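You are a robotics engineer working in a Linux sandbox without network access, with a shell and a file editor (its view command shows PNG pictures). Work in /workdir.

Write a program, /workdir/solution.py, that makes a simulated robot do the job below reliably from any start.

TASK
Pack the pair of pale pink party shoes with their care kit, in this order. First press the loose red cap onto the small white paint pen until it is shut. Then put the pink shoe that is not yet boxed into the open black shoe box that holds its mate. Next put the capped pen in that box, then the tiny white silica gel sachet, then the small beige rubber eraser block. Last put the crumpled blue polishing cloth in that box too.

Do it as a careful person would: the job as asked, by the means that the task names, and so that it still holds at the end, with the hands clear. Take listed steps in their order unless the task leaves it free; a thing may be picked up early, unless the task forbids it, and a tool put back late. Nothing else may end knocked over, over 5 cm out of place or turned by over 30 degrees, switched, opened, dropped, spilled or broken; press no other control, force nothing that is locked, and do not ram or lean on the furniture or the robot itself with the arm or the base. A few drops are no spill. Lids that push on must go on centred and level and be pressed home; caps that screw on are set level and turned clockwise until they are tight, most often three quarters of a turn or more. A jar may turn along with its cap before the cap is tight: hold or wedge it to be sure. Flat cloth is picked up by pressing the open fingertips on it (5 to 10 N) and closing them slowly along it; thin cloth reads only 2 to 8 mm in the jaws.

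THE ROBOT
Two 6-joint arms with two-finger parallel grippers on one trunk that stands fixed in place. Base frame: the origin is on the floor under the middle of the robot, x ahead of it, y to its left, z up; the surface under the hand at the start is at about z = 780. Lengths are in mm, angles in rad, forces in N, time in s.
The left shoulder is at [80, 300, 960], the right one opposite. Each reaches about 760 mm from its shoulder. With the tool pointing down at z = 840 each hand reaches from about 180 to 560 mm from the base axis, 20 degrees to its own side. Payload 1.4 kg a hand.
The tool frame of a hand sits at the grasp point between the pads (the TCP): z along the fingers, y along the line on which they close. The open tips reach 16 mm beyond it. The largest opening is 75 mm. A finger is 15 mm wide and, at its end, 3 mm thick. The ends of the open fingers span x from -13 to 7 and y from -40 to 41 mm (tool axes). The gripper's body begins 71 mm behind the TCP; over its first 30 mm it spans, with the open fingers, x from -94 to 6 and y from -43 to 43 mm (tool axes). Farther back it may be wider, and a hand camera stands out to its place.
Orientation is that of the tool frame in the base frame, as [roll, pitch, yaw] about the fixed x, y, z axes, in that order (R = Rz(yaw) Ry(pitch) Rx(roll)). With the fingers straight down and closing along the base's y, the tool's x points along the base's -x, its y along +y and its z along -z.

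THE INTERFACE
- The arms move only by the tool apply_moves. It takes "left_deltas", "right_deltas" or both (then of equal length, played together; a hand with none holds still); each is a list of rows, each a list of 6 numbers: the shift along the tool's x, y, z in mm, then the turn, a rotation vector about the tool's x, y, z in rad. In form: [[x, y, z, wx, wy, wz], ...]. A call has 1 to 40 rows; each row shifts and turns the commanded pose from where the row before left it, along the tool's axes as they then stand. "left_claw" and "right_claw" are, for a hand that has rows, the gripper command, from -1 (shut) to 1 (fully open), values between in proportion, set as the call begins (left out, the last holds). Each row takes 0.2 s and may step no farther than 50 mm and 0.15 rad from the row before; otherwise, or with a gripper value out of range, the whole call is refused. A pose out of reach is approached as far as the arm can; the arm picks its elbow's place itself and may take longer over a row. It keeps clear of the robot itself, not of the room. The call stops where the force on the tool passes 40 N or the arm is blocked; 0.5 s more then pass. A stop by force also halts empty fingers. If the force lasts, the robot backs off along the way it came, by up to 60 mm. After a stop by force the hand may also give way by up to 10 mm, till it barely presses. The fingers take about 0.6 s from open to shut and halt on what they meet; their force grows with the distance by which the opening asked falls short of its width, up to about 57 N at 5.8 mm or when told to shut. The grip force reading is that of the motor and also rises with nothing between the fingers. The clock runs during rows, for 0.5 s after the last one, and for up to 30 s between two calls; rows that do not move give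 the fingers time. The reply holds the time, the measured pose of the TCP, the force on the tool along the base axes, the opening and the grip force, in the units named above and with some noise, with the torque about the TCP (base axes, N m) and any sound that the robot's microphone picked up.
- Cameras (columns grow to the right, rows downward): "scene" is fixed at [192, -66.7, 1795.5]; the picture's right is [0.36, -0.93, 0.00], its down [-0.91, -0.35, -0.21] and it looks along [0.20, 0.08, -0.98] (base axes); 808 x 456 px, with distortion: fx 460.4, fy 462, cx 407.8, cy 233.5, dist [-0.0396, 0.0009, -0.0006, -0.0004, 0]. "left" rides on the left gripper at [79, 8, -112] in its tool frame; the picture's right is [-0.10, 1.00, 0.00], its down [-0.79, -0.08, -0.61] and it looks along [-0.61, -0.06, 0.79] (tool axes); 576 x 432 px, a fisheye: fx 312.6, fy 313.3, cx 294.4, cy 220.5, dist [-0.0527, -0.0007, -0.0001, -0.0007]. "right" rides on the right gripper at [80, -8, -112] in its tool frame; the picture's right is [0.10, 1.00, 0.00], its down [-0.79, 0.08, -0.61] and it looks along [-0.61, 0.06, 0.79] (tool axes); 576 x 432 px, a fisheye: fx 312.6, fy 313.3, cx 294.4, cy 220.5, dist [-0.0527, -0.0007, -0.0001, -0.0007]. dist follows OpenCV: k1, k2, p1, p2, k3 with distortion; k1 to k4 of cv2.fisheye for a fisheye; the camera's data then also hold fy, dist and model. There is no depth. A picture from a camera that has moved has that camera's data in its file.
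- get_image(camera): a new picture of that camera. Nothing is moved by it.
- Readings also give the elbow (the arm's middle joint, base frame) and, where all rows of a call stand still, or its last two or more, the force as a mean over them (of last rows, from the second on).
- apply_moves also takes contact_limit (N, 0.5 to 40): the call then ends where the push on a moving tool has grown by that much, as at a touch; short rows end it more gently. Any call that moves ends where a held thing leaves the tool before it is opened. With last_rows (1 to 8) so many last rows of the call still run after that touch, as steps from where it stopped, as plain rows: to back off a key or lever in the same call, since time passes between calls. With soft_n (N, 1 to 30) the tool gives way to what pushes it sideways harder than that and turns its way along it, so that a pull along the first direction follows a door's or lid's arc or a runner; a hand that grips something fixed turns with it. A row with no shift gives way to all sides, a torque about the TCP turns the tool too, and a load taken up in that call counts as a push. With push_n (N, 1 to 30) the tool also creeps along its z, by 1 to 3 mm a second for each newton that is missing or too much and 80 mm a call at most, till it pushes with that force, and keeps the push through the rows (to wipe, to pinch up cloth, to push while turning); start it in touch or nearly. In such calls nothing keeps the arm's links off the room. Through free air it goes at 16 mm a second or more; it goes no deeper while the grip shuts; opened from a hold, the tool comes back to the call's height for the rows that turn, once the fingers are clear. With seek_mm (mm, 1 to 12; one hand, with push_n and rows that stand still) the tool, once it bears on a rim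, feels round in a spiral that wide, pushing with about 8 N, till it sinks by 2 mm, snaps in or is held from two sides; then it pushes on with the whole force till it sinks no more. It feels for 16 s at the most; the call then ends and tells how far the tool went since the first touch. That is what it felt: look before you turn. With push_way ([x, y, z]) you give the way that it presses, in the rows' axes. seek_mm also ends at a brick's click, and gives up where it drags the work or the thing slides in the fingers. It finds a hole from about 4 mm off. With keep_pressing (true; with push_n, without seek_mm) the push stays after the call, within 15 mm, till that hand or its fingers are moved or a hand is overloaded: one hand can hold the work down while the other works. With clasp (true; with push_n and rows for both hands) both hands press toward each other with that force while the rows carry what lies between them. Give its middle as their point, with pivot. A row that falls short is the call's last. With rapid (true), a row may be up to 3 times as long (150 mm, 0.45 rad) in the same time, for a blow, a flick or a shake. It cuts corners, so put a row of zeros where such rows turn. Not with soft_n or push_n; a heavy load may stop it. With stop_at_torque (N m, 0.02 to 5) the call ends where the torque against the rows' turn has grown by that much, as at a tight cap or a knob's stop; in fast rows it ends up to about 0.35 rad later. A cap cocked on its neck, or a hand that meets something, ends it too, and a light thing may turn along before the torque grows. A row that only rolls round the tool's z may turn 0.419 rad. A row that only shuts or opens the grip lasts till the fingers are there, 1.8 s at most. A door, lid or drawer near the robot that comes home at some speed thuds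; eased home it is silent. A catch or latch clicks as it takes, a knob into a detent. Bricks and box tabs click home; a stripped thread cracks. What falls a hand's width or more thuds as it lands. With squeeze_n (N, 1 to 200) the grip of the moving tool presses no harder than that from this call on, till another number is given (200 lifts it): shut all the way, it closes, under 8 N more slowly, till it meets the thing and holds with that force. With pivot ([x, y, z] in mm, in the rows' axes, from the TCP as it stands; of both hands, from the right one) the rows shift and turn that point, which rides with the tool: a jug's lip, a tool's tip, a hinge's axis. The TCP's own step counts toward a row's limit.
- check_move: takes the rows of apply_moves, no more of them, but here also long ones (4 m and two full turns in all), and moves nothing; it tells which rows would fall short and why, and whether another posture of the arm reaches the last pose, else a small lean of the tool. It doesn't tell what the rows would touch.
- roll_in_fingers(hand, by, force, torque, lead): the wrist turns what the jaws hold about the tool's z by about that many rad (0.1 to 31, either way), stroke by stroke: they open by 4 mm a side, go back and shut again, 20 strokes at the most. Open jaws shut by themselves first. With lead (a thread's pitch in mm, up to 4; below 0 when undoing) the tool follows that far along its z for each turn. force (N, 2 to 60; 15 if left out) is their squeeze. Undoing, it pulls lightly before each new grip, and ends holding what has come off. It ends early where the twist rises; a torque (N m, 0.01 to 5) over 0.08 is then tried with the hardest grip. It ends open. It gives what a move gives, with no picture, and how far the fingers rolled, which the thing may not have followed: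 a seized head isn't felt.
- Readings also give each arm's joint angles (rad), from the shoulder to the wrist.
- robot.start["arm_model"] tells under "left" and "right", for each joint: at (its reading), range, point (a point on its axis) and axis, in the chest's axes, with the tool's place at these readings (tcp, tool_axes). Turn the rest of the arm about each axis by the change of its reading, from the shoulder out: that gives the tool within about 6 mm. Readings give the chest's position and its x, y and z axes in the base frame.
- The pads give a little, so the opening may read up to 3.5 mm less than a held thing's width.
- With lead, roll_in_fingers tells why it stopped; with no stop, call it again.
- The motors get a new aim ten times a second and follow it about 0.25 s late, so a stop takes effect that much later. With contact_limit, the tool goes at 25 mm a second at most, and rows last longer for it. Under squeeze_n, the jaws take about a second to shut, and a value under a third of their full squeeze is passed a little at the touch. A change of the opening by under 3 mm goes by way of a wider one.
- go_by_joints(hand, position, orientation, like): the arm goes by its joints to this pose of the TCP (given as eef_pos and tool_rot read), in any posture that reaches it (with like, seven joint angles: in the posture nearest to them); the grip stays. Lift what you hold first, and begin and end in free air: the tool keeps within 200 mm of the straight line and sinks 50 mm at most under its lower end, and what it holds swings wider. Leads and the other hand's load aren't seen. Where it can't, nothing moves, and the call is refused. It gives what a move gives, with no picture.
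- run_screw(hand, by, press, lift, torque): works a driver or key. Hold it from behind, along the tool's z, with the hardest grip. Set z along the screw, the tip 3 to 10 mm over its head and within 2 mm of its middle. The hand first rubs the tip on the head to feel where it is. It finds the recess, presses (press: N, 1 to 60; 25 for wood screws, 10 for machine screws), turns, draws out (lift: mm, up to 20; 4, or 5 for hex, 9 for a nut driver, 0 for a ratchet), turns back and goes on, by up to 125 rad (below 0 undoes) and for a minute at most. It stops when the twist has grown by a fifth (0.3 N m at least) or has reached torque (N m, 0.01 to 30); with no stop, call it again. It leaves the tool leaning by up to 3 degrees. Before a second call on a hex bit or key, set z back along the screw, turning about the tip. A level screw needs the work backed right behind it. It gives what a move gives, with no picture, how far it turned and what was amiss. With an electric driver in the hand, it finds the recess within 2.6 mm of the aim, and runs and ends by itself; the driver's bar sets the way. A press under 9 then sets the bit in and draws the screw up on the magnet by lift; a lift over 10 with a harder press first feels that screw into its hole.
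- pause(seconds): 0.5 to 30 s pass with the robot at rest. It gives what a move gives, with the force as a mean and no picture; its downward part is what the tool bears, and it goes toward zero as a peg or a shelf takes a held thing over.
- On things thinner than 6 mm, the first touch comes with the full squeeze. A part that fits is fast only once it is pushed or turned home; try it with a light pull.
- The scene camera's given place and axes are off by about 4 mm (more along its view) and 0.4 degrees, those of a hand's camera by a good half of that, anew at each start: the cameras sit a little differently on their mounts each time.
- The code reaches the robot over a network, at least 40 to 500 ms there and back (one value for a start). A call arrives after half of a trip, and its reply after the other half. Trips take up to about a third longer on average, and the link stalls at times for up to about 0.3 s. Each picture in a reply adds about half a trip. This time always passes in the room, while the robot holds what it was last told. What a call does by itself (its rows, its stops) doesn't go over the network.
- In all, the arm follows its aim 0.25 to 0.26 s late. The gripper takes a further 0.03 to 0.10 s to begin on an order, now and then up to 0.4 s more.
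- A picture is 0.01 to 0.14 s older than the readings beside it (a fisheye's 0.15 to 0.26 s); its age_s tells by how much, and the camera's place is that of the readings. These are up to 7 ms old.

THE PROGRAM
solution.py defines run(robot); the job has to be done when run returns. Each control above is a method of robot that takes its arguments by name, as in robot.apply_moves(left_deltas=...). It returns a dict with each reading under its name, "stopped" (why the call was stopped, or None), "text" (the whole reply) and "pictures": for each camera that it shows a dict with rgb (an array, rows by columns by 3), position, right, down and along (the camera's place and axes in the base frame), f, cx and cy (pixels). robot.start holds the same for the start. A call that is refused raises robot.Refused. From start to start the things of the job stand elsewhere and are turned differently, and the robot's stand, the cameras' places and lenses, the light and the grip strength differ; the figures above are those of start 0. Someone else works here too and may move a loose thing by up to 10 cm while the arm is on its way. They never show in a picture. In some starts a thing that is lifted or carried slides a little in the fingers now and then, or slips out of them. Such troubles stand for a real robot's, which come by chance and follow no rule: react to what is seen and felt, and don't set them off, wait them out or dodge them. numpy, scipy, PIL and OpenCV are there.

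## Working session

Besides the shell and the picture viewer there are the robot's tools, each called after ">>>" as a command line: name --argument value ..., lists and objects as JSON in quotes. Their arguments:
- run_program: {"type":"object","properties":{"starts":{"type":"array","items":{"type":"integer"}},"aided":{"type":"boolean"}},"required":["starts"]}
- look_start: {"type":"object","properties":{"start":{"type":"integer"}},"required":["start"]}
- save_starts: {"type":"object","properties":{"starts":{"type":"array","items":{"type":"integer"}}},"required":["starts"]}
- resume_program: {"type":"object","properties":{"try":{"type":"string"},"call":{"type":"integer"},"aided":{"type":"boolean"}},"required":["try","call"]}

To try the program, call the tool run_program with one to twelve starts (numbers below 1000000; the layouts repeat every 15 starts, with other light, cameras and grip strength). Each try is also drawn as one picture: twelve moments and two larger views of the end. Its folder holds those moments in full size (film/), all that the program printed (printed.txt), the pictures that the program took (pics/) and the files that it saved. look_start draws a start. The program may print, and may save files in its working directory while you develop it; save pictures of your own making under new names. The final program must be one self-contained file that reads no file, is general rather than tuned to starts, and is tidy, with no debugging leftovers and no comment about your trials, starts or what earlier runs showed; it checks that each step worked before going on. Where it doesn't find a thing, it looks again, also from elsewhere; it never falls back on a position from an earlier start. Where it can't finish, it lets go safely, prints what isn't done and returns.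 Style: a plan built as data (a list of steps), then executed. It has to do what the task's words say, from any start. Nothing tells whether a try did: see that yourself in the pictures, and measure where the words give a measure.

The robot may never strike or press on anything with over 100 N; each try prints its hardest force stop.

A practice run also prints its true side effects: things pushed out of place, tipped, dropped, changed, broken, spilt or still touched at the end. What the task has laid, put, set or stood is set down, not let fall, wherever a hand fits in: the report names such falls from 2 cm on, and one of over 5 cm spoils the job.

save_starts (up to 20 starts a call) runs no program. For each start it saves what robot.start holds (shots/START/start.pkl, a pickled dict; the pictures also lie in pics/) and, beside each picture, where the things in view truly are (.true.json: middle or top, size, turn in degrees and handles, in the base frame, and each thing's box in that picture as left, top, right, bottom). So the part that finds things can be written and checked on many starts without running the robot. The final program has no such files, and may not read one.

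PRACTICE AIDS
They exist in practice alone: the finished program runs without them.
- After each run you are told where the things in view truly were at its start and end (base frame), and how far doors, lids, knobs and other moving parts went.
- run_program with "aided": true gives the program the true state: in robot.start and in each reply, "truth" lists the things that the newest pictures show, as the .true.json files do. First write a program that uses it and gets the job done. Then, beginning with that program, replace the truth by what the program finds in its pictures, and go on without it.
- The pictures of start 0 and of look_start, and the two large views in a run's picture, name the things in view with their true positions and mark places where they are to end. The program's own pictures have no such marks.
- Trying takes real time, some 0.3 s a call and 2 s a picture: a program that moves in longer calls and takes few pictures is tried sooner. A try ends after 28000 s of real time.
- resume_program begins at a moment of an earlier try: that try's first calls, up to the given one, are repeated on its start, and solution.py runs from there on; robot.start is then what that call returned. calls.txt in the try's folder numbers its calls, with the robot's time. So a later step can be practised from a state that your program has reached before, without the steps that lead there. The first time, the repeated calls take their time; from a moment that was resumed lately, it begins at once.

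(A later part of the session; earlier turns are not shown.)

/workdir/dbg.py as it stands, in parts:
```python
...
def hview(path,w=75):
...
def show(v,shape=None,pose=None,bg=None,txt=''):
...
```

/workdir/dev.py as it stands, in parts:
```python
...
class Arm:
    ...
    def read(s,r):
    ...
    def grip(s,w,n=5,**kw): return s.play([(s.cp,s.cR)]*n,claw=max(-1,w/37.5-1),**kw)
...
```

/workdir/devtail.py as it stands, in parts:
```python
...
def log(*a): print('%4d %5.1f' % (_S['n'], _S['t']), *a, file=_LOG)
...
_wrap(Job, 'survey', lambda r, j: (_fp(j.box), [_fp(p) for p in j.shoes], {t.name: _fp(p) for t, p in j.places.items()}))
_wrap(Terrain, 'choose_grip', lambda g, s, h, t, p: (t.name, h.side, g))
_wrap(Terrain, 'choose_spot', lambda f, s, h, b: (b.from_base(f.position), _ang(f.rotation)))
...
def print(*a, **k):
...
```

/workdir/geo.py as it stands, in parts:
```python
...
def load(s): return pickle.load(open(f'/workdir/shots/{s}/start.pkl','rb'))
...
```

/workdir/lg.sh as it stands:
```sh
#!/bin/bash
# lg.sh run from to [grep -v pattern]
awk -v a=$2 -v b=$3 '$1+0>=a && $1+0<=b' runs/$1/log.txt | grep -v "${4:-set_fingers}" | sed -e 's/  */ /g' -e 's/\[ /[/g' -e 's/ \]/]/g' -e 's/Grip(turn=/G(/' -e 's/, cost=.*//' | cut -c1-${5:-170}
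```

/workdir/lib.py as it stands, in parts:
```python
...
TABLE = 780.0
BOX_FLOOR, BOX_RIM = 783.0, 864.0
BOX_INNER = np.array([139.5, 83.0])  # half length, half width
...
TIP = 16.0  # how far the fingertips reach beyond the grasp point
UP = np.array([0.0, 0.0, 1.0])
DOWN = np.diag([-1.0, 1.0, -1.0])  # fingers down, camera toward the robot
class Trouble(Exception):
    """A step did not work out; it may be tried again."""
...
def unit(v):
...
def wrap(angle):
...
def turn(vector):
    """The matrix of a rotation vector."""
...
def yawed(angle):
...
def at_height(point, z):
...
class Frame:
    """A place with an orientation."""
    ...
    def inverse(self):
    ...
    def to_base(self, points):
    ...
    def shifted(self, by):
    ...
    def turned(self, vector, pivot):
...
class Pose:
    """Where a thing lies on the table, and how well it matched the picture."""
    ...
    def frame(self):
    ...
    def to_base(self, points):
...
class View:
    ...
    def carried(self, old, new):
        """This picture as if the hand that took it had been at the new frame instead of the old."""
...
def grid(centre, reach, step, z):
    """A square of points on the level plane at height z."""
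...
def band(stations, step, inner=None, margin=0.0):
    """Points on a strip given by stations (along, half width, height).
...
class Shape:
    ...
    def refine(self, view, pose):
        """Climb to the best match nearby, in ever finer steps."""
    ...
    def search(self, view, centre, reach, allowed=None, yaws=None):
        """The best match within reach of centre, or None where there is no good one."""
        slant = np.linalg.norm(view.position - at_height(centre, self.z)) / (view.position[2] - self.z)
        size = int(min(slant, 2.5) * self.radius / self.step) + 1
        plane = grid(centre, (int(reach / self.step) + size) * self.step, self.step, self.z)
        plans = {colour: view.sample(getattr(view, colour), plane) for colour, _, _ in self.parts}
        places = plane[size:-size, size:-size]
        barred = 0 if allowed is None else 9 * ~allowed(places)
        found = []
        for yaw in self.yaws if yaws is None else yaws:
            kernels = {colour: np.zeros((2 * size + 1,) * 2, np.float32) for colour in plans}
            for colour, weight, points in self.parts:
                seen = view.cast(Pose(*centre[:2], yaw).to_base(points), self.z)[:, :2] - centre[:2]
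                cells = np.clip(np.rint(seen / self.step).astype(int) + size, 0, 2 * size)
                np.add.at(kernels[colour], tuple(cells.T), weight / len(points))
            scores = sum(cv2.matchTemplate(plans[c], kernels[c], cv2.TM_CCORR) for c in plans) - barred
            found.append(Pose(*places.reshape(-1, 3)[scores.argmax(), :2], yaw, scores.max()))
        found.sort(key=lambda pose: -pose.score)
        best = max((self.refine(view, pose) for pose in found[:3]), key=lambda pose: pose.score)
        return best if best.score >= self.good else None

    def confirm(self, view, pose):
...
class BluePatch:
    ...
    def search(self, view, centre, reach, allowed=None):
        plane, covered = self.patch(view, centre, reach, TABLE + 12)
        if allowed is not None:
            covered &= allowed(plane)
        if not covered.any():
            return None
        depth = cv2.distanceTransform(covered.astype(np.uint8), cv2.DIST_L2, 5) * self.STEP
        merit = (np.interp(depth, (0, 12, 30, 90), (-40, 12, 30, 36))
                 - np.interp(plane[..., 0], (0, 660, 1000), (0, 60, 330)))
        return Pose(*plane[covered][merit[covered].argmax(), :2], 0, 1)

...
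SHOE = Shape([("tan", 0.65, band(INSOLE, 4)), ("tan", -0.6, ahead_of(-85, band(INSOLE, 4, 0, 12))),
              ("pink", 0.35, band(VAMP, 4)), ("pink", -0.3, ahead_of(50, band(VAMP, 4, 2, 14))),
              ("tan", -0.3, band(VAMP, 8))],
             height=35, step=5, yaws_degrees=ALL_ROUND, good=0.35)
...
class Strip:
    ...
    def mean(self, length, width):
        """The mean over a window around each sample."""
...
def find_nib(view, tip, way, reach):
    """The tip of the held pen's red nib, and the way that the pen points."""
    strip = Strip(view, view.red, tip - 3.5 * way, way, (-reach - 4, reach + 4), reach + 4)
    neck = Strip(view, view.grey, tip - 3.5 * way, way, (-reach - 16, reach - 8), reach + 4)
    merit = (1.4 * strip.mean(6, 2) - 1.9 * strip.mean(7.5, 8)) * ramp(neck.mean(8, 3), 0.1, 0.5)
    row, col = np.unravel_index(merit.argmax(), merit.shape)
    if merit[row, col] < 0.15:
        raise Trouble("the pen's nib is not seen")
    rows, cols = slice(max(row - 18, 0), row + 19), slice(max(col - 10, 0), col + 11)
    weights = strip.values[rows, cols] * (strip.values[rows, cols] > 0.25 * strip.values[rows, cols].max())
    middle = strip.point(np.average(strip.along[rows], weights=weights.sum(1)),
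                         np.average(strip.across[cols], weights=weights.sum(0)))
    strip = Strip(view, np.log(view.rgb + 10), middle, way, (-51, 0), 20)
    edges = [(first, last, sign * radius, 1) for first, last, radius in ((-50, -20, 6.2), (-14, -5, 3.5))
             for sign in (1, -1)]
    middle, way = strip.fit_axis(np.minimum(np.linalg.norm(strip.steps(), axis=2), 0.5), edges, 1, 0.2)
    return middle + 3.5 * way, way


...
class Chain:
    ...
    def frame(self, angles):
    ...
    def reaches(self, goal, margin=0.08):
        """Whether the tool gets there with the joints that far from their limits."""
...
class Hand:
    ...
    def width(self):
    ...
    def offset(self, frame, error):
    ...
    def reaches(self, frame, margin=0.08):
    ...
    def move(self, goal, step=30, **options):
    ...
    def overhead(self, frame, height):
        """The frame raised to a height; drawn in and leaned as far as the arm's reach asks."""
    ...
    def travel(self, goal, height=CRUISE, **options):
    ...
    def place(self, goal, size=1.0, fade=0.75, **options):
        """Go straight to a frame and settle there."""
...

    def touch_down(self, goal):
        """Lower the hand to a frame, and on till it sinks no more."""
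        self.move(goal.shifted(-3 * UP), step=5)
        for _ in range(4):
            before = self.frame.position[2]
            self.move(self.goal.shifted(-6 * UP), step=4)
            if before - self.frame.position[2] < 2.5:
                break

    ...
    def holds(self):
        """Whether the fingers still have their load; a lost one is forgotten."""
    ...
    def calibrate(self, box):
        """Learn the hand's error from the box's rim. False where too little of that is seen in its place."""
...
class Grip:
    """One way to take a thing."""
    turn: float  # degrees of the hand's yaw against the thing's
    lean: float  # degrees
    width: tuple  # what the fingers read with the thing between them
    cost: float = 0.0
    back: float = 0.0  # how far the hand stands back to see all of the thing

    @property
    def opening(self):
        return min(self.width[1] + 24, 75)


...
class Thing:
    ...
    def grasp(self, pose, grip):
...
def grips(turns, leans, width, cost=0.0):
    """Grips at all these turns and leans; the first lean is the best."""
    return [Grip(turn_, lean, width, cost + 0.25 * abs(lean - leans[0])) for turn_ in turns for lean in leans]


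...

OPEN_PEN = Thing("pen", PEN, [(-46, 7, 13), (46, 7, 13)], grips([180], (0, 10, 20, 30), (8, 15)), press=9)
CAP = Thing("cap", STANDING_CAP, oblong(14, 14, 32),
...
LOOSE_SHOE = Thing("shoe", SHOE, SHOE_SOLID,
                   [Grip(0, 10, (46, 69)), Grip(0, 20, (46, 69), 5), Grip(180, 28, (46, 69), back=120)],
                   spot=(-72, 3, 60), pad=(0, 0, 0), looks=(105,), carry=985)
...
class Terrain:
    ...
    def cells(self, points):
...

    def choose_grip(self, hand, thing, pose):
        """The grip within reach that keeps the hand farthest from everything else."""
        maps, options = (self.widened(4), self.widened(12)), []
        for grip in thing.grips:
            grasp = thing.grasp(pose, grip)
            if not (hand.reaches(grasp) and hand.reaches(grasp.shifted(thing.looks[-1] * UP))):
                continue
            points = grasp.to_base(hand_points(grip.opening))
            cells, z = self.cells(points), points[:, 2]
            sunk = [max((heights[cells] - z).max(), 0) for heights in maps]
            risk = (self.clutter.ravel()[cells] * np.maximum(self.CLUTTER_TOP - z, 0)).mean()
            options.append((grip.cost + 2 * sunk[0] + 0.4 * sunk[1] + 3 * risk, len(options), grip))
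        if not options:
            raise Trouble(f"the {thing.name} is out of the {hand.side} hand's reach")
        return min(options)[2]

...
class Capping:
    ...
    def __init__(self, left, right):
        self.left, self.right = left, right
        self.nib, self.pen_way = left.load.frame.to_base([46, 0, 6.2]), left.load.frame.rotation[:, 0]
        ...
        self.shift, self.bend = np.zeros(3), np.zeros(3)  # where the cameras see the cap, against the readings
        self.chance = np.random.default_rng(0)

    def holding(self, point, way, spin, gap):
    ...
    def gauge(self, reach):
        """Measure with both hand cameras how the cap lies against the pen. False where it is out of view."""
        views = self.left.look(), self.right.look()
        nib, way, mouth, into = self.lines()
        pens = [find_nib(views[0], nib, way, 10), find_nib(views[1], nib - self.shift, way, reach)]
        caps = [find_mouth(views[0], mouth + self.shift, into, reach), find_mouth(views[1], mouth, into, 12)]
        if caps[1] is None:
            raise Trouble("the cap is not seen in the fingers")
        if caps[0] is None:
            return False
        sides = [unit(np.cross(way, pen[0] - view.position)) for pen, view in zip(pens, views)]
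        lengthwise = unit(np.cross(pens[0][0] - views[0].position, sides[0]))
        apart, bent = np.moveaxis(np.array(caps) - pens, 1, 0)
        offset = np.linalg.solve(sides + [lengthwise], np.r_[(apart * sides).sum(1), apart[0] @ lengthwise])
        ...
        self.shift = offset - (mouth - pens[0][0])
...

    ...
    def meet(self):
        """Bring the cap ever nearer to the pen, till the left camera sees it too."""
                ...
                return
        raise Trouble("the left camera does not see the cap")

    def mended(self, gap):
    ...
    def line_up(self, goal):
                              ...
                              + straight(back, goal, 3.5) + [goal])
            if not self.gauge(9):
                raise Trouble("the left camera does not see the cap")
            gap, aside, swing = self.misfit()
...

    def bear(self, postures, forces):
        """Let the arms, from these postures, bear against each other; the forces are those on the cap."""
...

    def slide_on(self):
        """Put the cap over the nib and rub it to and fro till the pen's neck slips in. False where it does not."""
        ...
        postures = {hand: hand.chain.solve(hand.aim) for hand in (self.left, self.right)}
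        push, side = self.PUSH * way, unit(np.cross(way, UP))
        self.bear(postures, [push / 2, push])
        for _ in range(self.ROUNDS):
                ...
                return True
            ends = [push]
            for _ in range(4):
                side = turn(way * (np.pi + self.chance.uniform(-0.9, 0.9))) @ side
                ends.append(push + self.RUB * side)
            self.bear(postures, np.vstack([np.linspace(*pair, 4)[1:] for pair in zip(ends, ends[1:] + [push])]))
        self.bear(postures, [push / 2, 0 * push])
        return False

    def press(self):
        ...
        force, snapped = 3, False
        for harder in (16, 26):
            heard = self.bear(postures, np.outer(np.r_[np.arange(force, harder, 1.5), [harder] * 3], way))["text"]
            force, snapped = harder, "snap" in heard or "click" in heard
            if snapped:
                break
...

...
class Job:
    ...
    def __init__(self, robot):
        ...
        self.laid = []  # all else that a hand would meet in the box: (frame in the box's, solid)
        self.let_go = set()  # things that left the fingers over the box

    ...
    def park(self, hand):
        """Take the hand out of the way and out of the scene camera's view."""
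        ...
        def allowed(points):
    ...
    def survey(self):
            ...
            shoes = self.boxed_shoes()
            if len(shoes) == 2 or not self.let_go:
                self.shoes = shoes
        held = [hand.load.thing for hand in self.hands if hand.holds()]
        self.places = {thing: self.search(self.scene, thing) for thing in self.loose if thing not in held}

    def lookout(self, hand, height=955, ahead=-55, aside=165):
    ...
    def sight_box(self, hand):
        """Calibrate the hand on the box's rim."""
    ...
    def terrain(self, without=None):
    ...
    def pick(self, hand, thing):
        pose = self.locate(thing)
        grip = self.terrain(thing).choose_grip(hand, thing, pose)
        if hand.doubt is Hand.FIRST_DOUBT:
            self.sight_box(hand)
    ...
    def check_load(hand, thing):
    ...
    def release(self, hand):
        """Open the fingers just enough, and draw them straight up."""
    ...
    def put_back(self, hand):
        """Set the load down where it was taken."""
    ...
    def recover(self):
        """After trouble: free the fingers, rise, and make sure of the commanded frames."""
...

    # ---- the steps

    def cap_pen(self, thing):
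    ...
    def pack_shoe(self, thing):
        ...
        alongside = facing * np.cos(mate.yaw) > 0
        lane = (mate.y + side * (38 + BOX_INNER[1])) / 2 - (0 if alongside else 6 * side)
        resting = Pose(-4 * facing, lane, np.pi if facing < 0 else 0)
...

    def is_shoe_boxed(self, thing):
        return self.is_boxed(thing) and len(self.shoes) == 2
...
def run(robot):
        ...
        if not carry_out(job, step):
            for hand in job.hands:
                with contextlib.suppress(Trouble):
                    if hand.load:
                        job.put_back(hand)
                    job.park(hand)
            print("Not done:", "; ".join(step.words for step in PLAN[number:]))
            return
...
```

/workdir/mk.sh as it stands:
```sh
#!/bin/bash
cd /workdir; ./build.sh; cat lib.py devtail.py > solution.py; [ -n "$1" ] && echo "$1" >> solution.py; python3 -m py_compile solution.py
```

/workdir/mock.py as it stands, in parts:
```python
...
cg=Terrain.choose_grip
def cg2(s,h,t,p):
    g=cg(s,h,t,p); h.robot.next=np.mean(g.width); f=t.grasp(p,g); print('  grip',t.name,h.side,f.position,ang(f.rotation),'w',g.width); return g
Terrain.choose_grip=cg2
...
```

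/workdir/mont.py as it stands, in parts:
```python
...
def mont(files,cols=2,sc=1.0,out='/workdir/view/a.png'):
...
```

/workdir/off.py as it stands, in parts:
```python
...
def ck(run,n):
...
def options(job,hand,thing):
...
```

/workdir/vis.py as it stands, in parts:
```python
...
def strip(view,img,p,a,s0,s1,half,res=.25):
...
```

View /workdir/view/a.png

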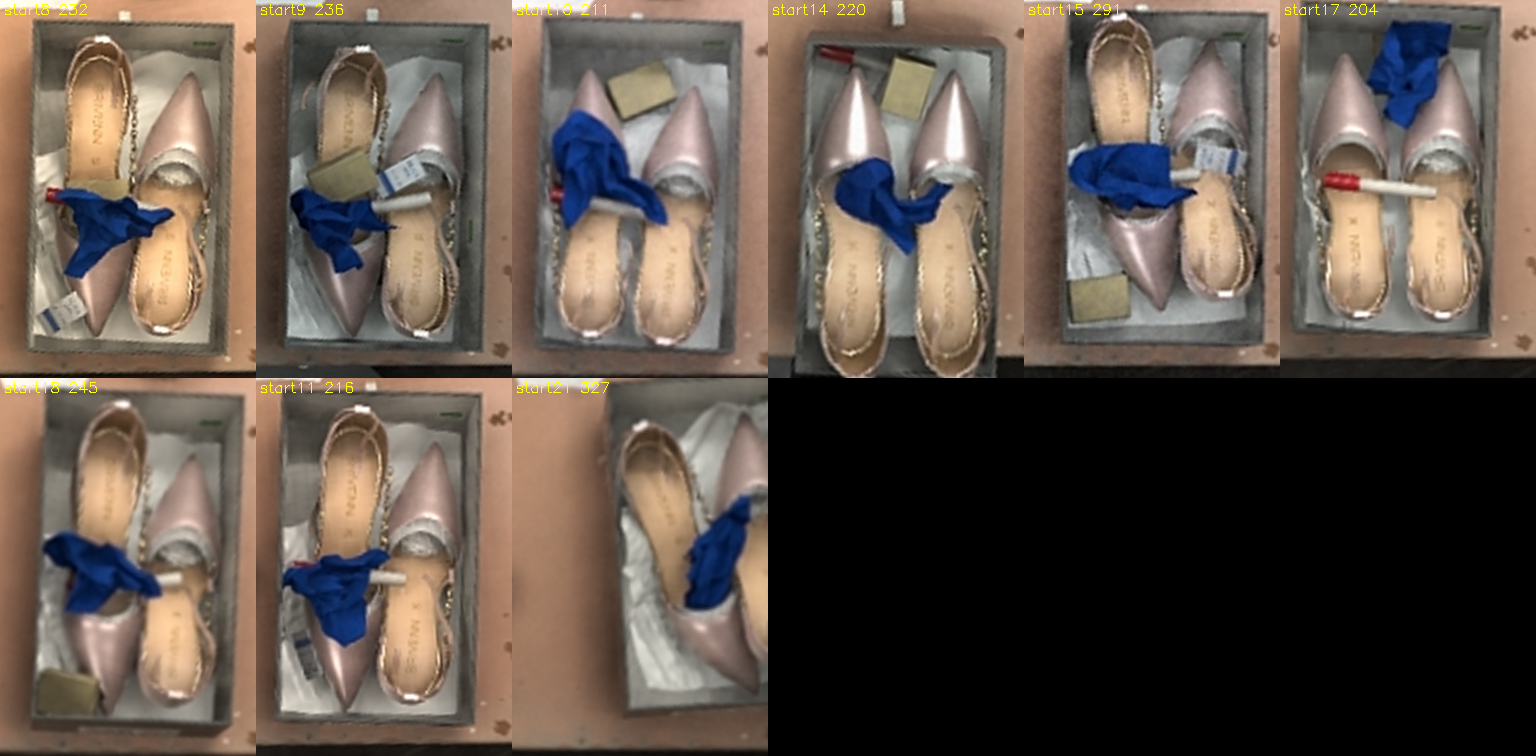

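```bash
cd /workdir && for s in 8 18 9 10 11 12 13 14 15 16 17; do echo "== $s"; grep -E " (slide_on|press) " runs/020_start$s/log.txt | grep -v ">>" | sed -e 's/  */ /g' | cut -d' ' -f2-11 | tr '\n' ';'; echo; done; grep "T box" runs/020_start14/log.txt; ./lg.sh 020_start8 26 62 | grep -E "T (pen|cap)|bear|press|slide" | cut -c1-90 | head -50
```

```text
== 8
46 93.3 slide_on True gap -19.0 aside 0.3 swing 3.2;49 101.8 press False gap -19.2 aside 1.4 swing 3.2;60 117.0 slide_on True gap -20.4 aside 0.6 swing 4.0;63 125.5 press False gap -19.3 aside 1.8 swing 4.1;71 136.8 slide_on True gap -21.1 aside 0.5 swing 2.1;73 142.1 press True gap -21.0 aside 1.5 swing 2.2;
== 18
54 116.3 slide_on True gap -17.8 aside 1.3 swing 3.0;57 125.6 press False gap -17.8 aside 0.7 swing 3.2;66 143.3 slide_on True gap -19.9 aside 2.0 swing 2.4;69 152.6 press False gap -19.1 aside 1.5 swing 2.4;77 166.7 slide_on True gap -19.8 aside 1.7 swing 0.8;79 172.4 press True gap -20.6 aside 1.2 swing 1.1;
== 9
71 133.4 slide_on True gap -17.0 aside 1.4 swing 1.8;73 138.6 press True gap -19.9 aside 1.7 swing 2.8;
== 10
48 94.2 slide_on True gap -19.2 aside 1.0 swing 2.3;50 99.5 press True gap -20.1 aside 0.7 swing 2.7;
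== 11
48 94.9 slide_on True gap -21.0 aside 0.5 swing 2.6;50 100.3 press True gap -21.2 aside 1.0 swing 3.3;
== 12
58 106.0 slide_on True gap -19.2 aside 1.3 swing 0.5;60 111.2 press True gap -21.0 aside 1.6 swing 0.5;
== 13
55 106.1 slide_on True gap -19.7 aside 0.7 swing 3.1;57 111.4 press True gap -20.9 aside 1.1 swing 3.3;
== 14
48 99.4 slide_on True gap -17.6 aside 1.6 swing 1.9;50 105.0 press True gap -20.7 aside 0.8 swing 3.1;
== 15
58 116.3 slide_on True gap -18.9 aside 1.2 swing 3.0;60 121.8 press True gap -20.9 aside 0.3 swing 3.7;
== 16
51 95.3 slide_on True gap -17.9 aside 1.8 swing 2.4;53 100.5 press True gap -19.6 aside 2.1 swing 3.5;
== 17
45 86.8 slide_on True gap -17.7 aside 1.1 swing 1.5;47 91.9 press True gap -20.4 aside 0.8 swing 1.9;
   0   0.0       T box [411 -57 783 -92   0] 
 29 60.6 T pen [345 132 786 92 90] 
 31 63.9 T pen [339 135 815 96 88] 
 32 69.5 T pen [336 185 892 -141 54] 
 33 71.9 T pen [335 184 889 -140 53] 
 34 76.2 T cap [328 68 977 168 51] 
 35 78.2 T cap [322 112 945 168 52] 
 38 82.2 T cap [334 129 930 169 52] 
 41 86.3 T cap [334 129 930 171 56] 
 44 88.7 T cap [335 141 922 171 56] 
 45 89.7 bear gap -9.9 aside 1.5 swing 1.7
 46 93.3 T pen [334 181 894 -139 52] 
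 46 93.3 T cap [334 145 921 170 56] 
 46 93.3 bear gap -19.0 aside 0.3 swing 3.2
 46 93.3 slide_on True gap -19.0 aside 0.3 swing 3.2 shift [-8.7 4.3 -0.] nib [49.6 -2.2 9
 47 96.3 T pen [334 178 898 -138 51] 
 47 96.3 bear gap -27.8 aside 1.8 swing 4.5
 48 98.9 bear gap -31.2 aside 3.9 swing 4.7
 49 101.8 T pen [335 181 895 -139 52] 
 49 101.8 bear gap -19.2 aside 1.4 swing 3.2
 49 101.8 press False gap -19.2 aside 1.4 swing 3.2 shift [-8.7 4.3 -0.] nib [49.6 -2.2 9.
 50 105.6 T cap [334 129 930 171 56] 
 53 109.6 T cap [337 129 937 171 55] 
 59 116.0 T cap [335 138 927 171 55] 
 60 117.0 T pen [334 176 900 -138 50] 
 60 117.0 T cap [335 142 927 172 56] 
 60 117.0 bear gap -20.4 aside 0.6 swing 4.0
 60 117.0 slide_on True gap -20.4 aside 0.6 swing 4.0 shift [-9.7 3.9 0.9] nib [49.6 -1.8 
 61 120.1 bear gap -27.0 aside 1.8 swing 5.2
 62 122.7 bear gap -30.1 aside 3.5 swing 6.1
```

```bash
cd /workdir && grep " survey " runs/020_start14/log.txt | cut -c1-110; ls runs/020_start8; sed -n 46,50p runs/020_start8/calls.txt | cut -c1-300; cat runs/020_start8/printed.txt | head
```

```text
   7  12.2 survey (408 -61 -2d s1.06) ['(-9 -36 -6d s0.00)'] {'pen': '(340 134 -177d s0.77)', 'cap': '(306 117
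  59 130.7 survey (408 -61 -2d s1.06) ['(-8 -37 -6d s0.00)'] {'capped pen': '(394 174 -176d s0.97)', 'shoe': '
  80 181.5 survey (408 -60 -2d s0.91) ['(-13 40 3d s0.00)', '(-7 -41 -4d s0.00)'] {'capped pen': '(394 174 -17
  85 189.7 survey (408 -60 -2d s0.90) ['(-12 40 2d s0.00)', '(-9 -42 -4d s0.00)'] {'capped pen': '(394 174 -17
  90 197.2 survey (408 -60 -2d s0.90) ['(-12 40 3d s0.00)', '(-9 -42 -4d s0.00)'] {'capped pen': '(394 174 -17
 115 255.7 survey (408 -60 -2d s0.87) ['(-12 40 3d s0.00)', '(-9 -42 -4d s0.00)'] {'capped pen': None, 'shoe':
 140 309.7 survey (408 -60 -2d s0.87) ['(-12 40 3d s0.00)', '(-9 -42 -4d s0.00)'] {'capped pen': None, 'shoe':
 164 361.7 survey (408 -60 -2d s0.85) ['(-12 40 3d s0.00)', '(-9 -42 -4d s0.00)'] {'capped pen': None, 'shoe':
 187 421.2 survey (408 -61 -2d s0.82) ['(-12 40 3d s0.00)', '(-9 -42 -4d s0.00)'] {'capped pen': None, 'shoe':
calls.txt
ck007.pkl
ck018.pkl
ck031.pkl
ck082.pkl
ck090.pkl
ck104.pkl
ck114.pkl
ck128.pkl
ck138.pkl
ck151.pkl
ck161.pkl
ck175.pkl
ck183.pkl
ck195.pkl
film
film.png
log.txt
pics
printed.txt
solution.py
46 93.3 s apply_moves
47 96.3 s apply_moves
48 98.9 s apply_moves
49 101.8 s apply_moves
50 105.6 s apply_moves
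Done: press the cap onto the pen
Done: put the shoe into the box
Done: put the pen into the box
Done: put the sachet into the box
Done: put the eraser into the box
Done: put the cloth into the box
```

```bash
cd /workdir && ./lg.sh 020_start14 188 230 | cut -c1-190 | tail -32; ls runs/020_start14/pics | tail -3
```

```text
208_right.png
220_scene.json
220_scene.png
```

```bash
cd /workdir && tail -30 runs/020_start14/log.txt | sed -e 's/  */ /g' | cut -c1-170; tail -5 runs/020_start14/calls.txt
```

```text
 172 383.2 T cloth [ 687 -211 799 0 0] ([[731, -144, 789], [678, -142, 798], [611, -234, 805], [739, -240, 791]], 821.0)
 172 383.2 move r [ 650.9 -229.9 818.8] lag [ -2.8 0.1 -13. ] [0.1 1.1 0.1] w 2.3
 173 388.2 T cloth [ 342 -224 988 0 0] ([[393, -246, 962], [316, -167, 953], [289, -236, 1036], [383, -257, 988]], 1038.0)
 173 388.2 travel r [ 327.6 -229.4 1027.8] lag [ 4.4 -0.4 -2.2] [-0.2 -0.1 -0.1] w 2.3
 174 388.2 calibrate r True [ 326.9 -229. 1027.8] [-0.5 -7.9 -1.5] [ 0.9 -1.1 -0.8]
 174 388.2 choose_spot [ -9.1 -13. 61.3] [94.6 32. -0. ]
 175 395.7 T cloth [ 398 -43 1000 0 0] ([[427, -4, 1019], [417, 15, 998], [346, -57, 973], [411, -110, 1020]], 1036.0)
 175 395.7 travel r [ 396.2 -77.8 1031.2] lag [-1.8 -5.2 1.2] [-0.5 0.4 -1.1] w 2.3
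 176 395.7 calibrate r True [ 395.1 -78.4 1031.7] [-1.6 -8.5 -1. ] [ 1.1 -0.8 -0.8]
 177 399.9 T cloth [403 -41 877 0 0] ([[425, 4, 897], [415, 19, 872], [353, -60, 848], [416, -105, 897]], 914.0)
 177 399.9 place r [398.8 -74.8 909.2] lag [ 0.8 -2.2 0.2] [-0.2 0. -0.2] w 2.3
 178 402.9 T cloth [407 -40 837 0 0] ([[434, -3, 857], [427, 15, 839], [358, -50, 821], [414, -105, 848]], 866.0)
 178 402.9 place r [397.7 -75.1 859.8] lag [-0.3 -2.5 0.5] [-0.4 0.2 -0.4] w 2.3
 179 404.8 T cloth [410 -41 828 0 0] ([[439, -11, 847], [427, 11, 823], [363, -55, 819], [416, -104, 831]], 858.0)
 179 404.8 move r [398.7 -73.6 843.2] lag [ 0.7 -1. 4.9] [-0.2 -0.1 -0.2] w 2.3
 180 406.1 T cloth [411 -42 824 0 0] ([[442, -18, 846], [420, 8, 816], [364, -57, 820], [416, -104, 824]], 855.0)
 180 406.1 move r [399.1 -73.5 836.4] lag [ 1.1 -0.9 4.1] [-0.1 -0.2 -0.4] w 2.3
 181 407.5 move r [399.4 -72.9 832. ] lag [ 1.4 -0.3 5.7] [ 0.1 -0.4 -0.3] w 2.3
 182 408.8 T cloth [411 -44 818 0 0] ([[441, -23, 840], [416, 4, 823], [368, -65, 817], [417, -104, 812]], 849.0)
 182 408.8 move r [399.6 -73. 824.5] lag [ 1.6 -0.4 4.2] [ 0.2 -0.3 -0.4] w 2.3
 183 410.2 move r [400.5 -72.5 821.1] lag [2.5 0.1 6.8] [ 0.3 -0.6 -0.4] w 2.3
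 183 410.2 touch_down above goal -20.2
 183 410.2 release cloth [400.8 -73.9 801.4]
 184 411.9 set_fingers r [401. -70.8 821.3] lag [3. 1.8 7. ] [ 1. -0.8 -0.1] w 37.4
 185 414.3 T cloth [408 -48 819 0 0] ([[451, -32, 841], [412, 2, 831], [358, -64, 817], [414, -108, 793]], 845.0)
 185 414.3 T mate [ 398 -101 838 -92 0] 
 185 414.3 move r [394.4 -74.5 858.9] lag [-3.6 -1.9 -7.4] [ 0. 1. -0.] w 37.4
 186 421.2 travel r [ 283.4 -400.7 1009.3] lag [ 3.4 -0.7 -0.7] [ 0.1 -0. 0.5] w 37.4
 187 421.2 survey (408 -61 -2d s0.82) ['(-12 40 3d s0.00)', '(-9 -42 -4d s0.00)'] {'capped pen': None, 'shoe': '(664 104 -42d s0.42)', 'sachet': None, 'eraser': None, 'cl
 187 421.2 >> Done: put the cloth into the box
183 410.2 s apply_moves
184 411.9 s apply_moves
185 414.3 s apply_moves
186 421.2 s apply_moves
187 421.5 s get_image
```

```bash
cd /workdir && ls runs/020_start14/pics | grep scene.png | tr '\n' ' '; python3 - <<'E'
import cv2,glob
from mont import mont
fs=sorted(glob.glob('runs/020_start14/pics/*_scene.png'))[-3:]
mont([cv2.imread(f)[150:350,330:560] for f in fs],3,2.0)
E
```

```text
000_scene.png 008_scene.png 076_scene.png 102_scene.png 107_scene.png 112_scene.png 141_scene.png 169_scene.png 195_scene.png 220_scene.png 
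```

View /workdir/view/a.png

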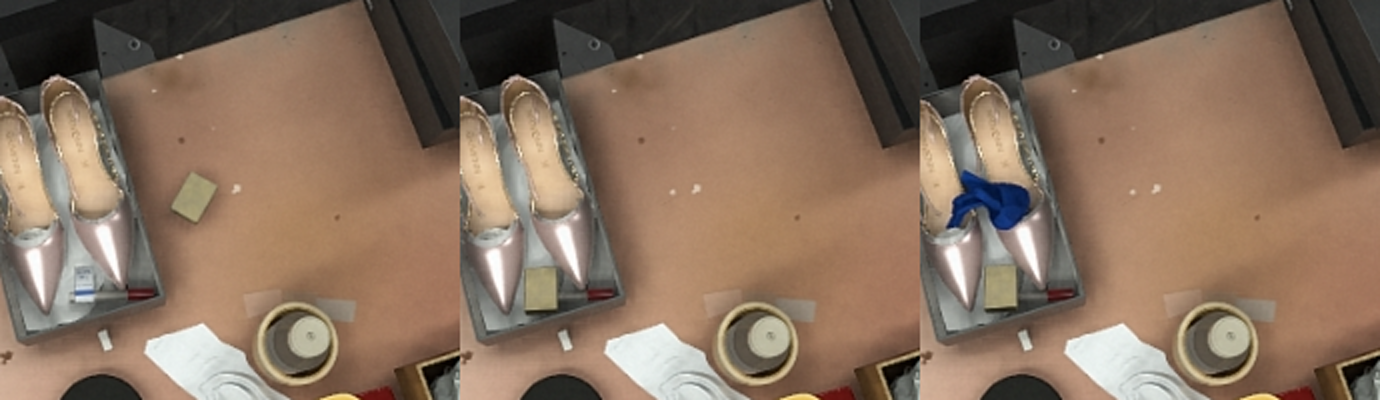

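```bash
cd /workdir && cat > t13.py <<'E'
import glob,re,sys
from off import *; from dbg import hview,show
ims=[]
for s in (10,12,13,14,17,8,9,15,18,21,11):
    run=f'020_start{s}'; L=open(f'runs/{run}/log.txt').read().split('\n')
    i0=[i for i,l in enumerate(L) if 'choose_grip shoe' in l][0]; n0=int(L[i0].split()[0])
    n=[int(f[-7:-4]) for f in sorted(glob.glob(f'runs/{run}/ck*.pkl')) if int(f[-7:-4])>n0][0]
    job=ck(run,n); h=job.right
    if not h.load: print(s,'no load'); continue
    # pictures of right hand with TCP high
    k=0
    for f in sorted(glob.glob(f'runs/{run}/pics/*_right.png')):
        v=hview(f[:-4],h.width)
        if 960<v.tcp[2]<1000 and abs(v.tcp[1]+220)<25 and k==0 and v.tcp[0]<400 and int(f.split('/')[-1][:3])>n-5:
            k+=1; F=Frame(v.tcp,v.R); G=Pose(400,0,0).frame@h.load.frame.inverse
            w=v.carried(F,G); p=SHOE.search(w,np.array([400,0]),24,yaws=np.radians([-10,0,10])) 
            cal=[l for l in L[i0:] if 'calibrate' in l and int(l.split()[0])>n][0]; nc=int(cal.split()[0])
            T=[l for l in L[i0:] if 'T shoe' in l and int(l.split()[0])<=nc][-1]
            err=np.array(re.findall(r'-?\d+\.\d*',cal.split('] [',1)[1]),float); err[3:]=np.radians(err[3:])
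            S=h.offset(F,err)@h.load.frame; c=S.to_base([0,0,54]); t=np.array(T.split('[')[1].strip(' ]').split(),float)
            loc=S.inverse.to_base(t[:3])
            print(s,h.load.grip.turn,f[-13:],'truth local',loc,'dyaw %.1f tilt %d'%(np.degrees(wrap(np.radians(t[3]+90)-np.arctan2(S.rotation[1,0],S.rotation[0,0]))),t[4]),'| seen',p and '%.1f %.1f %.1f s%.2f'%(p.x-400,p.y,np.degrees(p.yaw),p.score))
            ims.append(show(w,SHOE,p,txt=str(s)))
mont(ims[:4]+ims[5:9],4,.66)
E
python3 t13.py
```

```text
10 0 087_right.png truth local [-7.59  4.62 56.01] dyaw 1.1 tilt 10 | seen -1.2 7.5 5.7 s0.45
12 0 099_right.png truth local [-10.4    7.    56.41] dyaw 2.6 tilt 10 | seen 9.4 11.2 7.5 s0.42
13 0 096_right.png truth local [-2.67 12.   60.07] dyaw 2.8 tilt 10 | seen None
14 0 087_right.png truth local [-3.96  7.53 57.55] dyaw -3.1 tilt 12 | seen None
17 0 084_right.png truth local [-15.37  -8.45  55.66] dyaw -3.8 tilt 11 | seen 16.2 2.5 4.7 s0.38
8 180 117_right.png truth local [10.   -1.48 49.86] dyaw 0.2 tilt 29 | seen None
18 180 126_right.png truth local [ 8.81 -3.85 51.4 ] dyaw 2.2 tilt 28 | seen None
21 180 135_right.png truth local [13.06 -7.33 57.82] dyaw -0.6 tilt 26 | seen None
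11 180 088_right.png truth local [14.04  6.68 49.93] dyaw 0.3 tilt 29 | seen None
```

View /workdir/view/a.png

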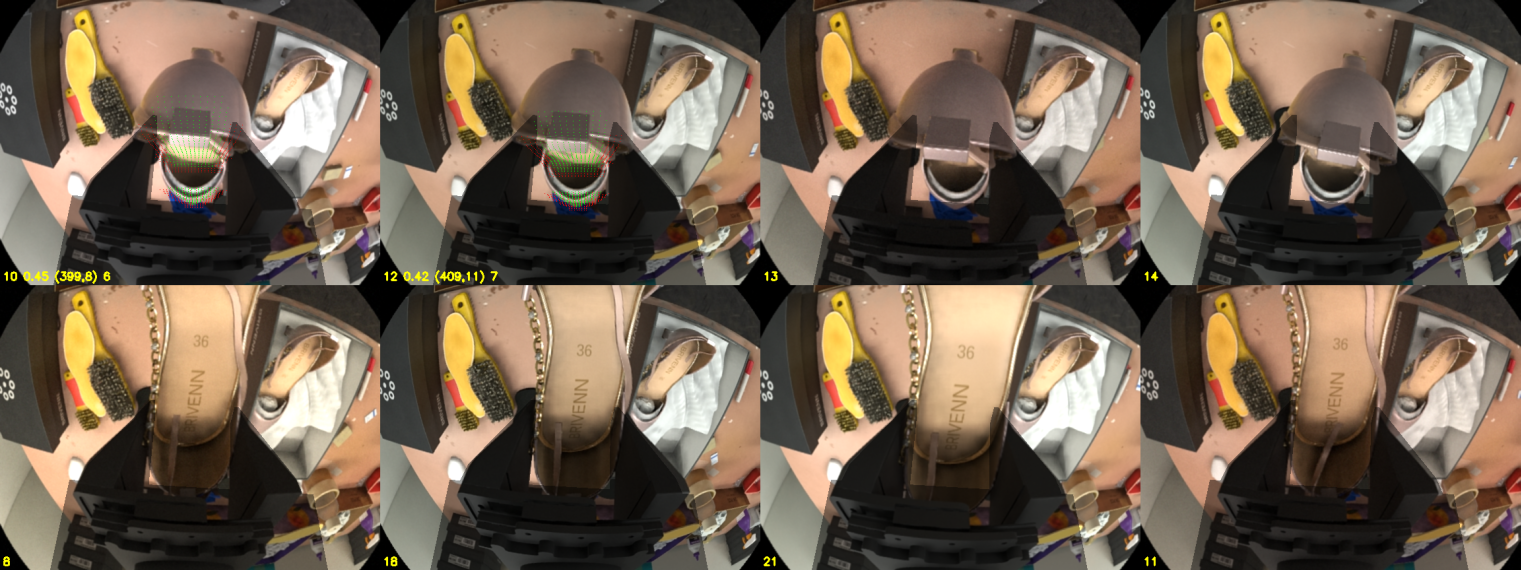

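```bash
cd /workdir && grep -h touch_down runs/020_*/log.txt | awk '{printf "%s ", $6}'; echo; python3 - <<'E'
import re
def sub(f,a,b):
    s=open(f).read(); assert s.count(a)==1,(f,a,s.count(a)); open(f,'w').write(s.replace(a,b))
# A
sub('src/b_view.py','''        best = max((self.refine(view, pose) for pose in found[:3]), key=lambda pose: pose.score)
        return best if best.score >= self.good else None
''','''        found = [pose for pose in (self.refine(view, pose) for pose in found[:3])
                 if pose.score >= self.good and (allowed is None or allowed(grid(pose.xy, 0, 1, self.z)).all())]
        return max(found, key=lambda pose: pose.score, default=None)
''')
# E: nib
sub('src/c_edges.py','''    """The tip of the held pen's red nib, and the way that the pen points."""''','''    """The tip of the held pen's red nib and the way that the pen points, or None where the nib is not seen."""''')
sub('src/c_edges.py','''        raise Trouble("the pen's nib is not seen")''','''        return None''')
sub('src/g_cap.py','''        if caps[1] is None:
            raise Trouble("the cap is not seen in the fingers")
        if caps[0] is None:
            return False
        sides = [unit(np.cross(way, pen[0] - view.position)) for pen, view in zip(pens, views)]
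        lengthwise = unit(np.cross(pens[0][0] - views[0].position, sides[0]))
''','''        if None in pens + caps:
            return False
        rays = caps[0][0] - views[0].position, pens[1][0] - views[1].position  # each to what the other hand holds
        sides = [unit(np.cross(way, ray)) for ray in rays]
        lengthwise = unit(np.cross(rays[0], sides[0]))
''')
sub('src/g_cap.py','''False where it is out of view."""''','''False where one is not seen."""''')
sub('src/g_cap.py','''        pens = [find_nib(views[0], nib, way, 10),''','''        pens = [find_nib(views[0], nib, way, 14),''')
sub('src/g_cap.py','''                return
        raise Trouble("the left camera does not see the cap")''','''                return
        raise Trouble("the cameras do not see both the nib and the cap")''')
sub('src/g_cap.py','''            if not self.gauge(9):
                raise Trouble("the left camera does not see the cap")''','''            if not (self.gauge(9) or self.gauge(30)):
                self.meet()''')
sub('src/g_cap.py','''        for harder in (16, 26):
            heard = self.bear(postures, np.outer(np.r_[np.arange(force, harder, 1.5), [harder] * 3], way))["text"]
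            force, snapped = harder, "snap" in heard or "click" in heard
''','''        for harder, strokes in ((16, 0), (26, 0), (29, 4), (34, 4)):
            forces = np.outer(np.r_[np.arange(force, harder, 1.5), [harder] * 3], way)
            heard = self.bear(postures, [*forces, *self.rubbing(harder * way, strokes)])["text"]
            force, snapped = harder, "snap" in heard or "click" in heard
''')
sub('src/g_cap.py','''        push, side = self.PUSH * way, unit(np.cross(way, UP))
''','''        push = self.PUSH * way
''')
sub('src/g_cap.py','''            ends = [push]
            for _ in range(4):
                side = turn(way * (np.pi + self.chance.uniform(-0.9, 0.9))) @ side
                ends.append(push + self.RUB * side)
            self.bear(postures, np.vstack([np.linspace(*pair, 4)[1:] for pair in zip(ends, ends[1:] + [push])]))
''','''            self.bear(postures, self.rubbing(push, 4))
''')
sub('src/g_cap.py','''    def slide_on(self):''','''    def rubbing(self, push, strokes):
        """Forces that keep up a push while they rub to and fro across it, each stroke in a new direction."""
        ends = [push]
        for _ in range(strokes):
            self.stroke += np.pi + self.chance.uniform(-0.9, 0.9)
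            ends.append(push + self.RUB * turn(unit(push) * self.stroke) @ unit(np.cross(push, UP)))
        return [force for pair in zip(ends, ends[1:] + [push]) for force in np.linspace(*pair, 4)[1:]]

    def slide_on(self):''')
sub('src/g_cap.py','''        self.chance = np.random.default_rng(0)
''','''        self.chance, self.stroke = np.random.default_rng(0), 0.0
''')
# D
sub('src/f_plan.py','''    back: float = 0.0  # how far the hand stands back to see all of the thing
''','''    back: float = 0.0  # how far the hand stands back to see all of the thing
    play: float = 24.0  # how much wider the fingers open
''')
sub('src/f_plan.py','min(self.width[1] + 24, 75)','min(self.width[1] + self.play, 75)')
sub('src/f_plan.py','''    """Grips at all these turns and leans; the first lean is the best."""
    return [Grip(turn_, lean, width, cost + 0.25 * abs(lean - leans[0])) for turn_ in turns for lean in leans]
''','''    """Grips at all these turns and leans, wide open or less so; the first lean is the best."""
    return [Grip(turn_, lean, width, cost + 0.25 * (abs(lean - leans[0]) + 24 - play), play=play)
            for turn_, lean, play in product(turns, leans, (24, 12))]
''')
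sub('src/f_plan.py','grips([180], (0, 10, 20, 30), (8, 15))','grips([180], (0, 10), (8, 15))')
sub('src/f_plan.py','''    def choose_grip(self, hand, thing, pose):
        """The grip within reach that keeps the hand farthest from everything else."""
''','''    def hidden_share(self, camera, points):
        """How much of the points the known things hide from a camera."""
        rays = np.linspace(points, np.broadcast_to(camera, points.shape), 40)[3:]
        return (self.heights.ravel()[self.cells(rays)] > rays[..., 2]).any(0).mean()

    def choose_grip(self, hand, thing, pose, tried):
        """The grip within reach that keeps the hand farthest from everything else, and the thing in its sight."""
''')
sub('src/f_plan.py','''            if not (hand.reaches(grasp) and hand.reaches(grasp.shifted(thing.looks[-1] * UP))):
                continue
''','''            hover = grasp.shifted(thing.looks[-1] * UP)
            if not (hand.reaches(grasp) and hand.reaches(hover)):
                continue
''')
sub('src/f_plan.py','''            options.append((grip.cost + 2 * sunk[0] + 0.4 * sunk[1] + 3 * risk, len(options), grip))
''','''            hidden = self.hidden_share(hover.to_base(CAMERA), pose.to_base(band(thing.solid, 6)))
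            doubt = 40 * hidden + 8 * tried.count((thing, grip.turn))
            options.append((grip.cost + 2 * sunk[0] + 0.4 * sunk[1] + 3 * risk + doubt, len(options), grip))
''')
sub('src/a_head.py','''UP = np.array''','''CAMERA = np.array([80.0, 0.0, -112.0])  # about where a hand's camera rides, in the tool frame
UP = np.array''')
sub('src/h_job.py','''        grip = self.terrain(thing).choose_grip(hand, thing, pose)
''','''        grip = self.terrain(thing).choose_grip(hand, thing, pose, self.tried)
        self.tried.append((thing, grip.turn))
''')
sub('src/h_job.py','''        self.let_go = set()''','''        self.tried = []  # (thing, turn) of the grips so far
        self.let_go = set()''')
# B
sub('src/h_job.py','''            if len(shoes) == 2 or not self.let_go:
                self.shoes = shoes
''','''            if len(shoes) == 2 or not self.let_go:
                self.shoes = shoes
            if len(shoes) == 2 and self.let_go:
                self.loose = [thing for thing in self.loose if thing is not LOOSE_SHOE]
''')
# C
s=open('src/h_job.py').read()
a=s.index("        lane = (mate.y"); b=s.index("    def is_shoe_boxed")
s=s[:a]+'''        lane = (mate.y + side * (38 + BOX_INNER[1])) / 2 - side * (6 if alongside else 4)
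        resting = Pose(4, lane, np.pi if facing < 0 else 0)
        goal = (self.box.frame @ Frame(at_height(resting.xy, BOX_FLOOR - TABLE), yawed(resting.yaw))
                @ hand.load.frame.inverse)
        self.sight_box(hand)
        # The wide front of the shoe passes the rim turned toward the middle of the box.
        for degrees in (5, 9, 1) if alongside else (3, 7, -1):
            inward = goal.turned(-side * facing * np.radians(degrees) * UP, goal.position)
            hand.travel(hand.overhead(inward, thing.carry), thing.carry)
            hand.calibrate(self.box)
            hand.place(inward.shifted(105 * UP))
            if hand.sink(((inward, 80), (inward, 60), (inward, 40), (goal, 20), (goal, 0)), 28):
                self.check_load(hand, thing)
                self.shoes.append(resting)
                return self.release(hand)
        raise Trouble("the shoe caught on its way into the box")

'''+s[b:]
s=s.replace('''            for hand in job.hands:
                with contextlib.suppress(Trouble):
                    if hand.load:
                        job.put_back(hand)
                    job.park(hand)
''','''            job.give_up()
''')
s=s.replace('''    # ---- the steps
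''','''    def give_up(self):
        """Set down what the hands hold, and take them away."""
        with contextlib.suppress(Trouble):
            self.recover()
        for hand in reversed(self.hands):
            with contextlib.suppress(Trouble):
                if hand.holds():
                    self.put_back(hand)
                self.park(hand)

    # ---- the steps
''')
open('src/h_job.py','w').write(s)
sub('src/e_hand.py','''    def touch_down(self, goal):''','''    def sink(self, stages, leeway):
        """Go down by stages (frame, height over it). False where the hand is held up higher than the leeway."""
        for frame, height in stages:
            self.move(frame.shifted(height * UP), step=7)
            if self.frame.position[2] > frame.position[2] + max(height + 6, leeway):
                return False
        return True

    def touch_down(self, goal):''')
sub('devtail.py',"lambda g, s, h, t, p: (t.name","lambda g, s, h, t, p, *a: (t.name")
sub('mock.py',"def cg2(s,h,t,p):\n    g=cg(s,h,t,p)","def cg2(s,h,t,p,tr):\n    g=cg(s,h,t,p,tr)")
E
./build.sh; python3 -m pyflakes lib.py 2>/dev/null; python3 mock.py 6 11 9 1 2>&1 | cut -c1-120
```

```text
-9.4 -1.4 -8.1 -17.7 -6.8 4.3 -6.3 -2.2 2.6 1.2 -18.0 -2.9 0.8 -1.8 -16.8 -12.9 -9.7 -10.3 -20.2 -4.4 -0.4 -3.6 -15.0 28.2 59.6 -9.9 -16.6 9.5 -5.0 -1.0 4.5 -2.2 -15.8 -10.7 -6.0 -9.1 -8.8 -22.8 -6.9 -2.1 -5.7 0.8 -8.7 -4.2 -5.5 -20.7 
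start 6
  grip cap right [305.9 113.4 812.9] [100.  25.   0.] w (9, 17)
  grip pen left [340.8 135.  796. ] [ 2.2 -0.   0. ] w (8, 15)
  grip shoe right [ 464.8 -258.5  840. ] [-3.4 28.   0. ] w (46, 69)
       shoe [ 4.  37.8  3. ] 178.0
  grip capped pen left [334.3 134.8 797. ] [ 2.2 14.   0. ] w (8, 15)
       spot [ 0.   3.1 55.6] [-61.5  14.    0. ] 0.5s
  grip sachet left [319.4 197.8 797. ] [ 5.4 14.   0. ] w (15, 27)
       spot [-85.   52.5  58.2] [-16.5   2.    0. ] 0.5s
  grip eraser left [373.1  82.3 797.1] [-109.7   22.     0. ] w (50, 61)
       spot [-66.8  27.8  72.5] [-106.5   22.     0. ] 0.6s
  grip cloth right [ 656.9 -222.6  796.7] [15. 32.  0.] w (0.8, 45)
       spot [  9.1 -13.   64. ] [110.1  32.   -0. ] 0.1s
  time 321 calls 134 pics 31 cpu 30
start 11
  grip cap right [317.9 123.4 812.9] [100.  25.   0.] w (9, 17)
  grip pen left [352.2 145.5 796. ] [ 2.5 -0.   0. ] w (8, 15)
  grip shoe right [ 433.2 -228.1  840. ] [-0.6 28.   0. ] w (46, 69)
       shoe [ 4.  38.7  3. ] 179.0
  grip capped pen left [345.8 145.2 797. ] [ 2.5 14.  -0. ] w (8, 15)
       spot [ 0.   3.1 55.6] [-59.5  14.    0. ] 0.5s
  grip sachet left [359.2 244.  797. ] [-72.  14.   0.] w (15, 27)
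       spot [18.2 34.  58. ] [ 0.5 14.   0. ] 0.4s
  grip eraser left [406.   96.6 797.1] [-106.3   22.     0. ] w (50, 61)
       spot [-91.1  46.3  63.3] [-119.5   22.     0. ] 0.5s
  grip cloth right [ 653.9 -219.4  796.7] [-15.  32.   0.] w (0.8, 45)
       spot [  9.1 -13.   64. ] [110.  32.   0.] 0.1s
  time 327 calls 134 pics 31 cpu 25
start 9
  grip cap right [314.2 167.9 812.9] [100.  25.   0.] w (9, 17)
  grip pen left [348.5 189.5 796. ] [ 2.5 -0.   0. ] w (8, 15)
  grip shoe right [ 417.4 -156.7  840. ] [-3. 28. -0.] w (46, 69)
       shoe [ 4.  38.4  3. ] 178.0
  grip capped pen left [342.1 189.2 797. ] [ 2.5 14.  -0. ] w (8, 15)
       spot [ 0. 34. 58.] [-40.7  14.    0. ] 0.5s
  grip sachet left [580.8 278.4 796.3] [51.9 38.  -0. ] w (15, 27)
       spot [ -6.1 -27.8  54.7] [-40.7  26.    0. ] 0.6s
  grip eraser left [525.6 202.5 797. ] [-23.3  14.   -0. ] w (34, 45)
       spot [-91.1  40.1  60. ] [49.3 14.   0. ] 0.5s
  grip cloth right [ 650.6 -173.   796.7] [ 0. 32.  0.] w (0.8, 45)
       spot [  3.  -13.   66.1] [39.9 32.   0. ] 0.1s
  time 310 calls 134 pics 31 cpu 30
start 1
  grip cap right [308.2 118.6 812.9] [100.  25.   0.] w (9, 17)
  grip pen left [343.2 139.8 796. ] [ 1.5 -0.   0. ] w (8, 15)
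  grip shoe right [ 293.5 -207.1  840. ] [-10.5  10.    0. ] w (46, 69)
       shoe [ 4.  36.2  3. ] -2.0
  grip capped pen left [336.8 139.6 797. ] [ 1.5 14.   0. ] w (8, 15)
       spot [ 6.1  9.3 56.4] [-61.  14.   0.] 0.5s
  grip sachet left [490.7 234.6 797. ] [-13.9  14.    0. ] w (15, 27)
       spot [97.1 21.6 51.4] [-46.  26.   0.] 0.5s
  grip eraser left [457.3 159.2 797. ] [-17.4  14.    0. ] w (34, 45)
       spot [42.5 46.3 65.9] [-46.  14.   0.] 1.1s
  grip cloth right [ 653.6 -227.   796.7] [ 0. 32.  0.] w (0.8, 45)
       spot [15.1 -6.5 64.8] [110.2  32.   -0. ] 0.1s
  time 311 calls 133 pics 31 cpu 27
```

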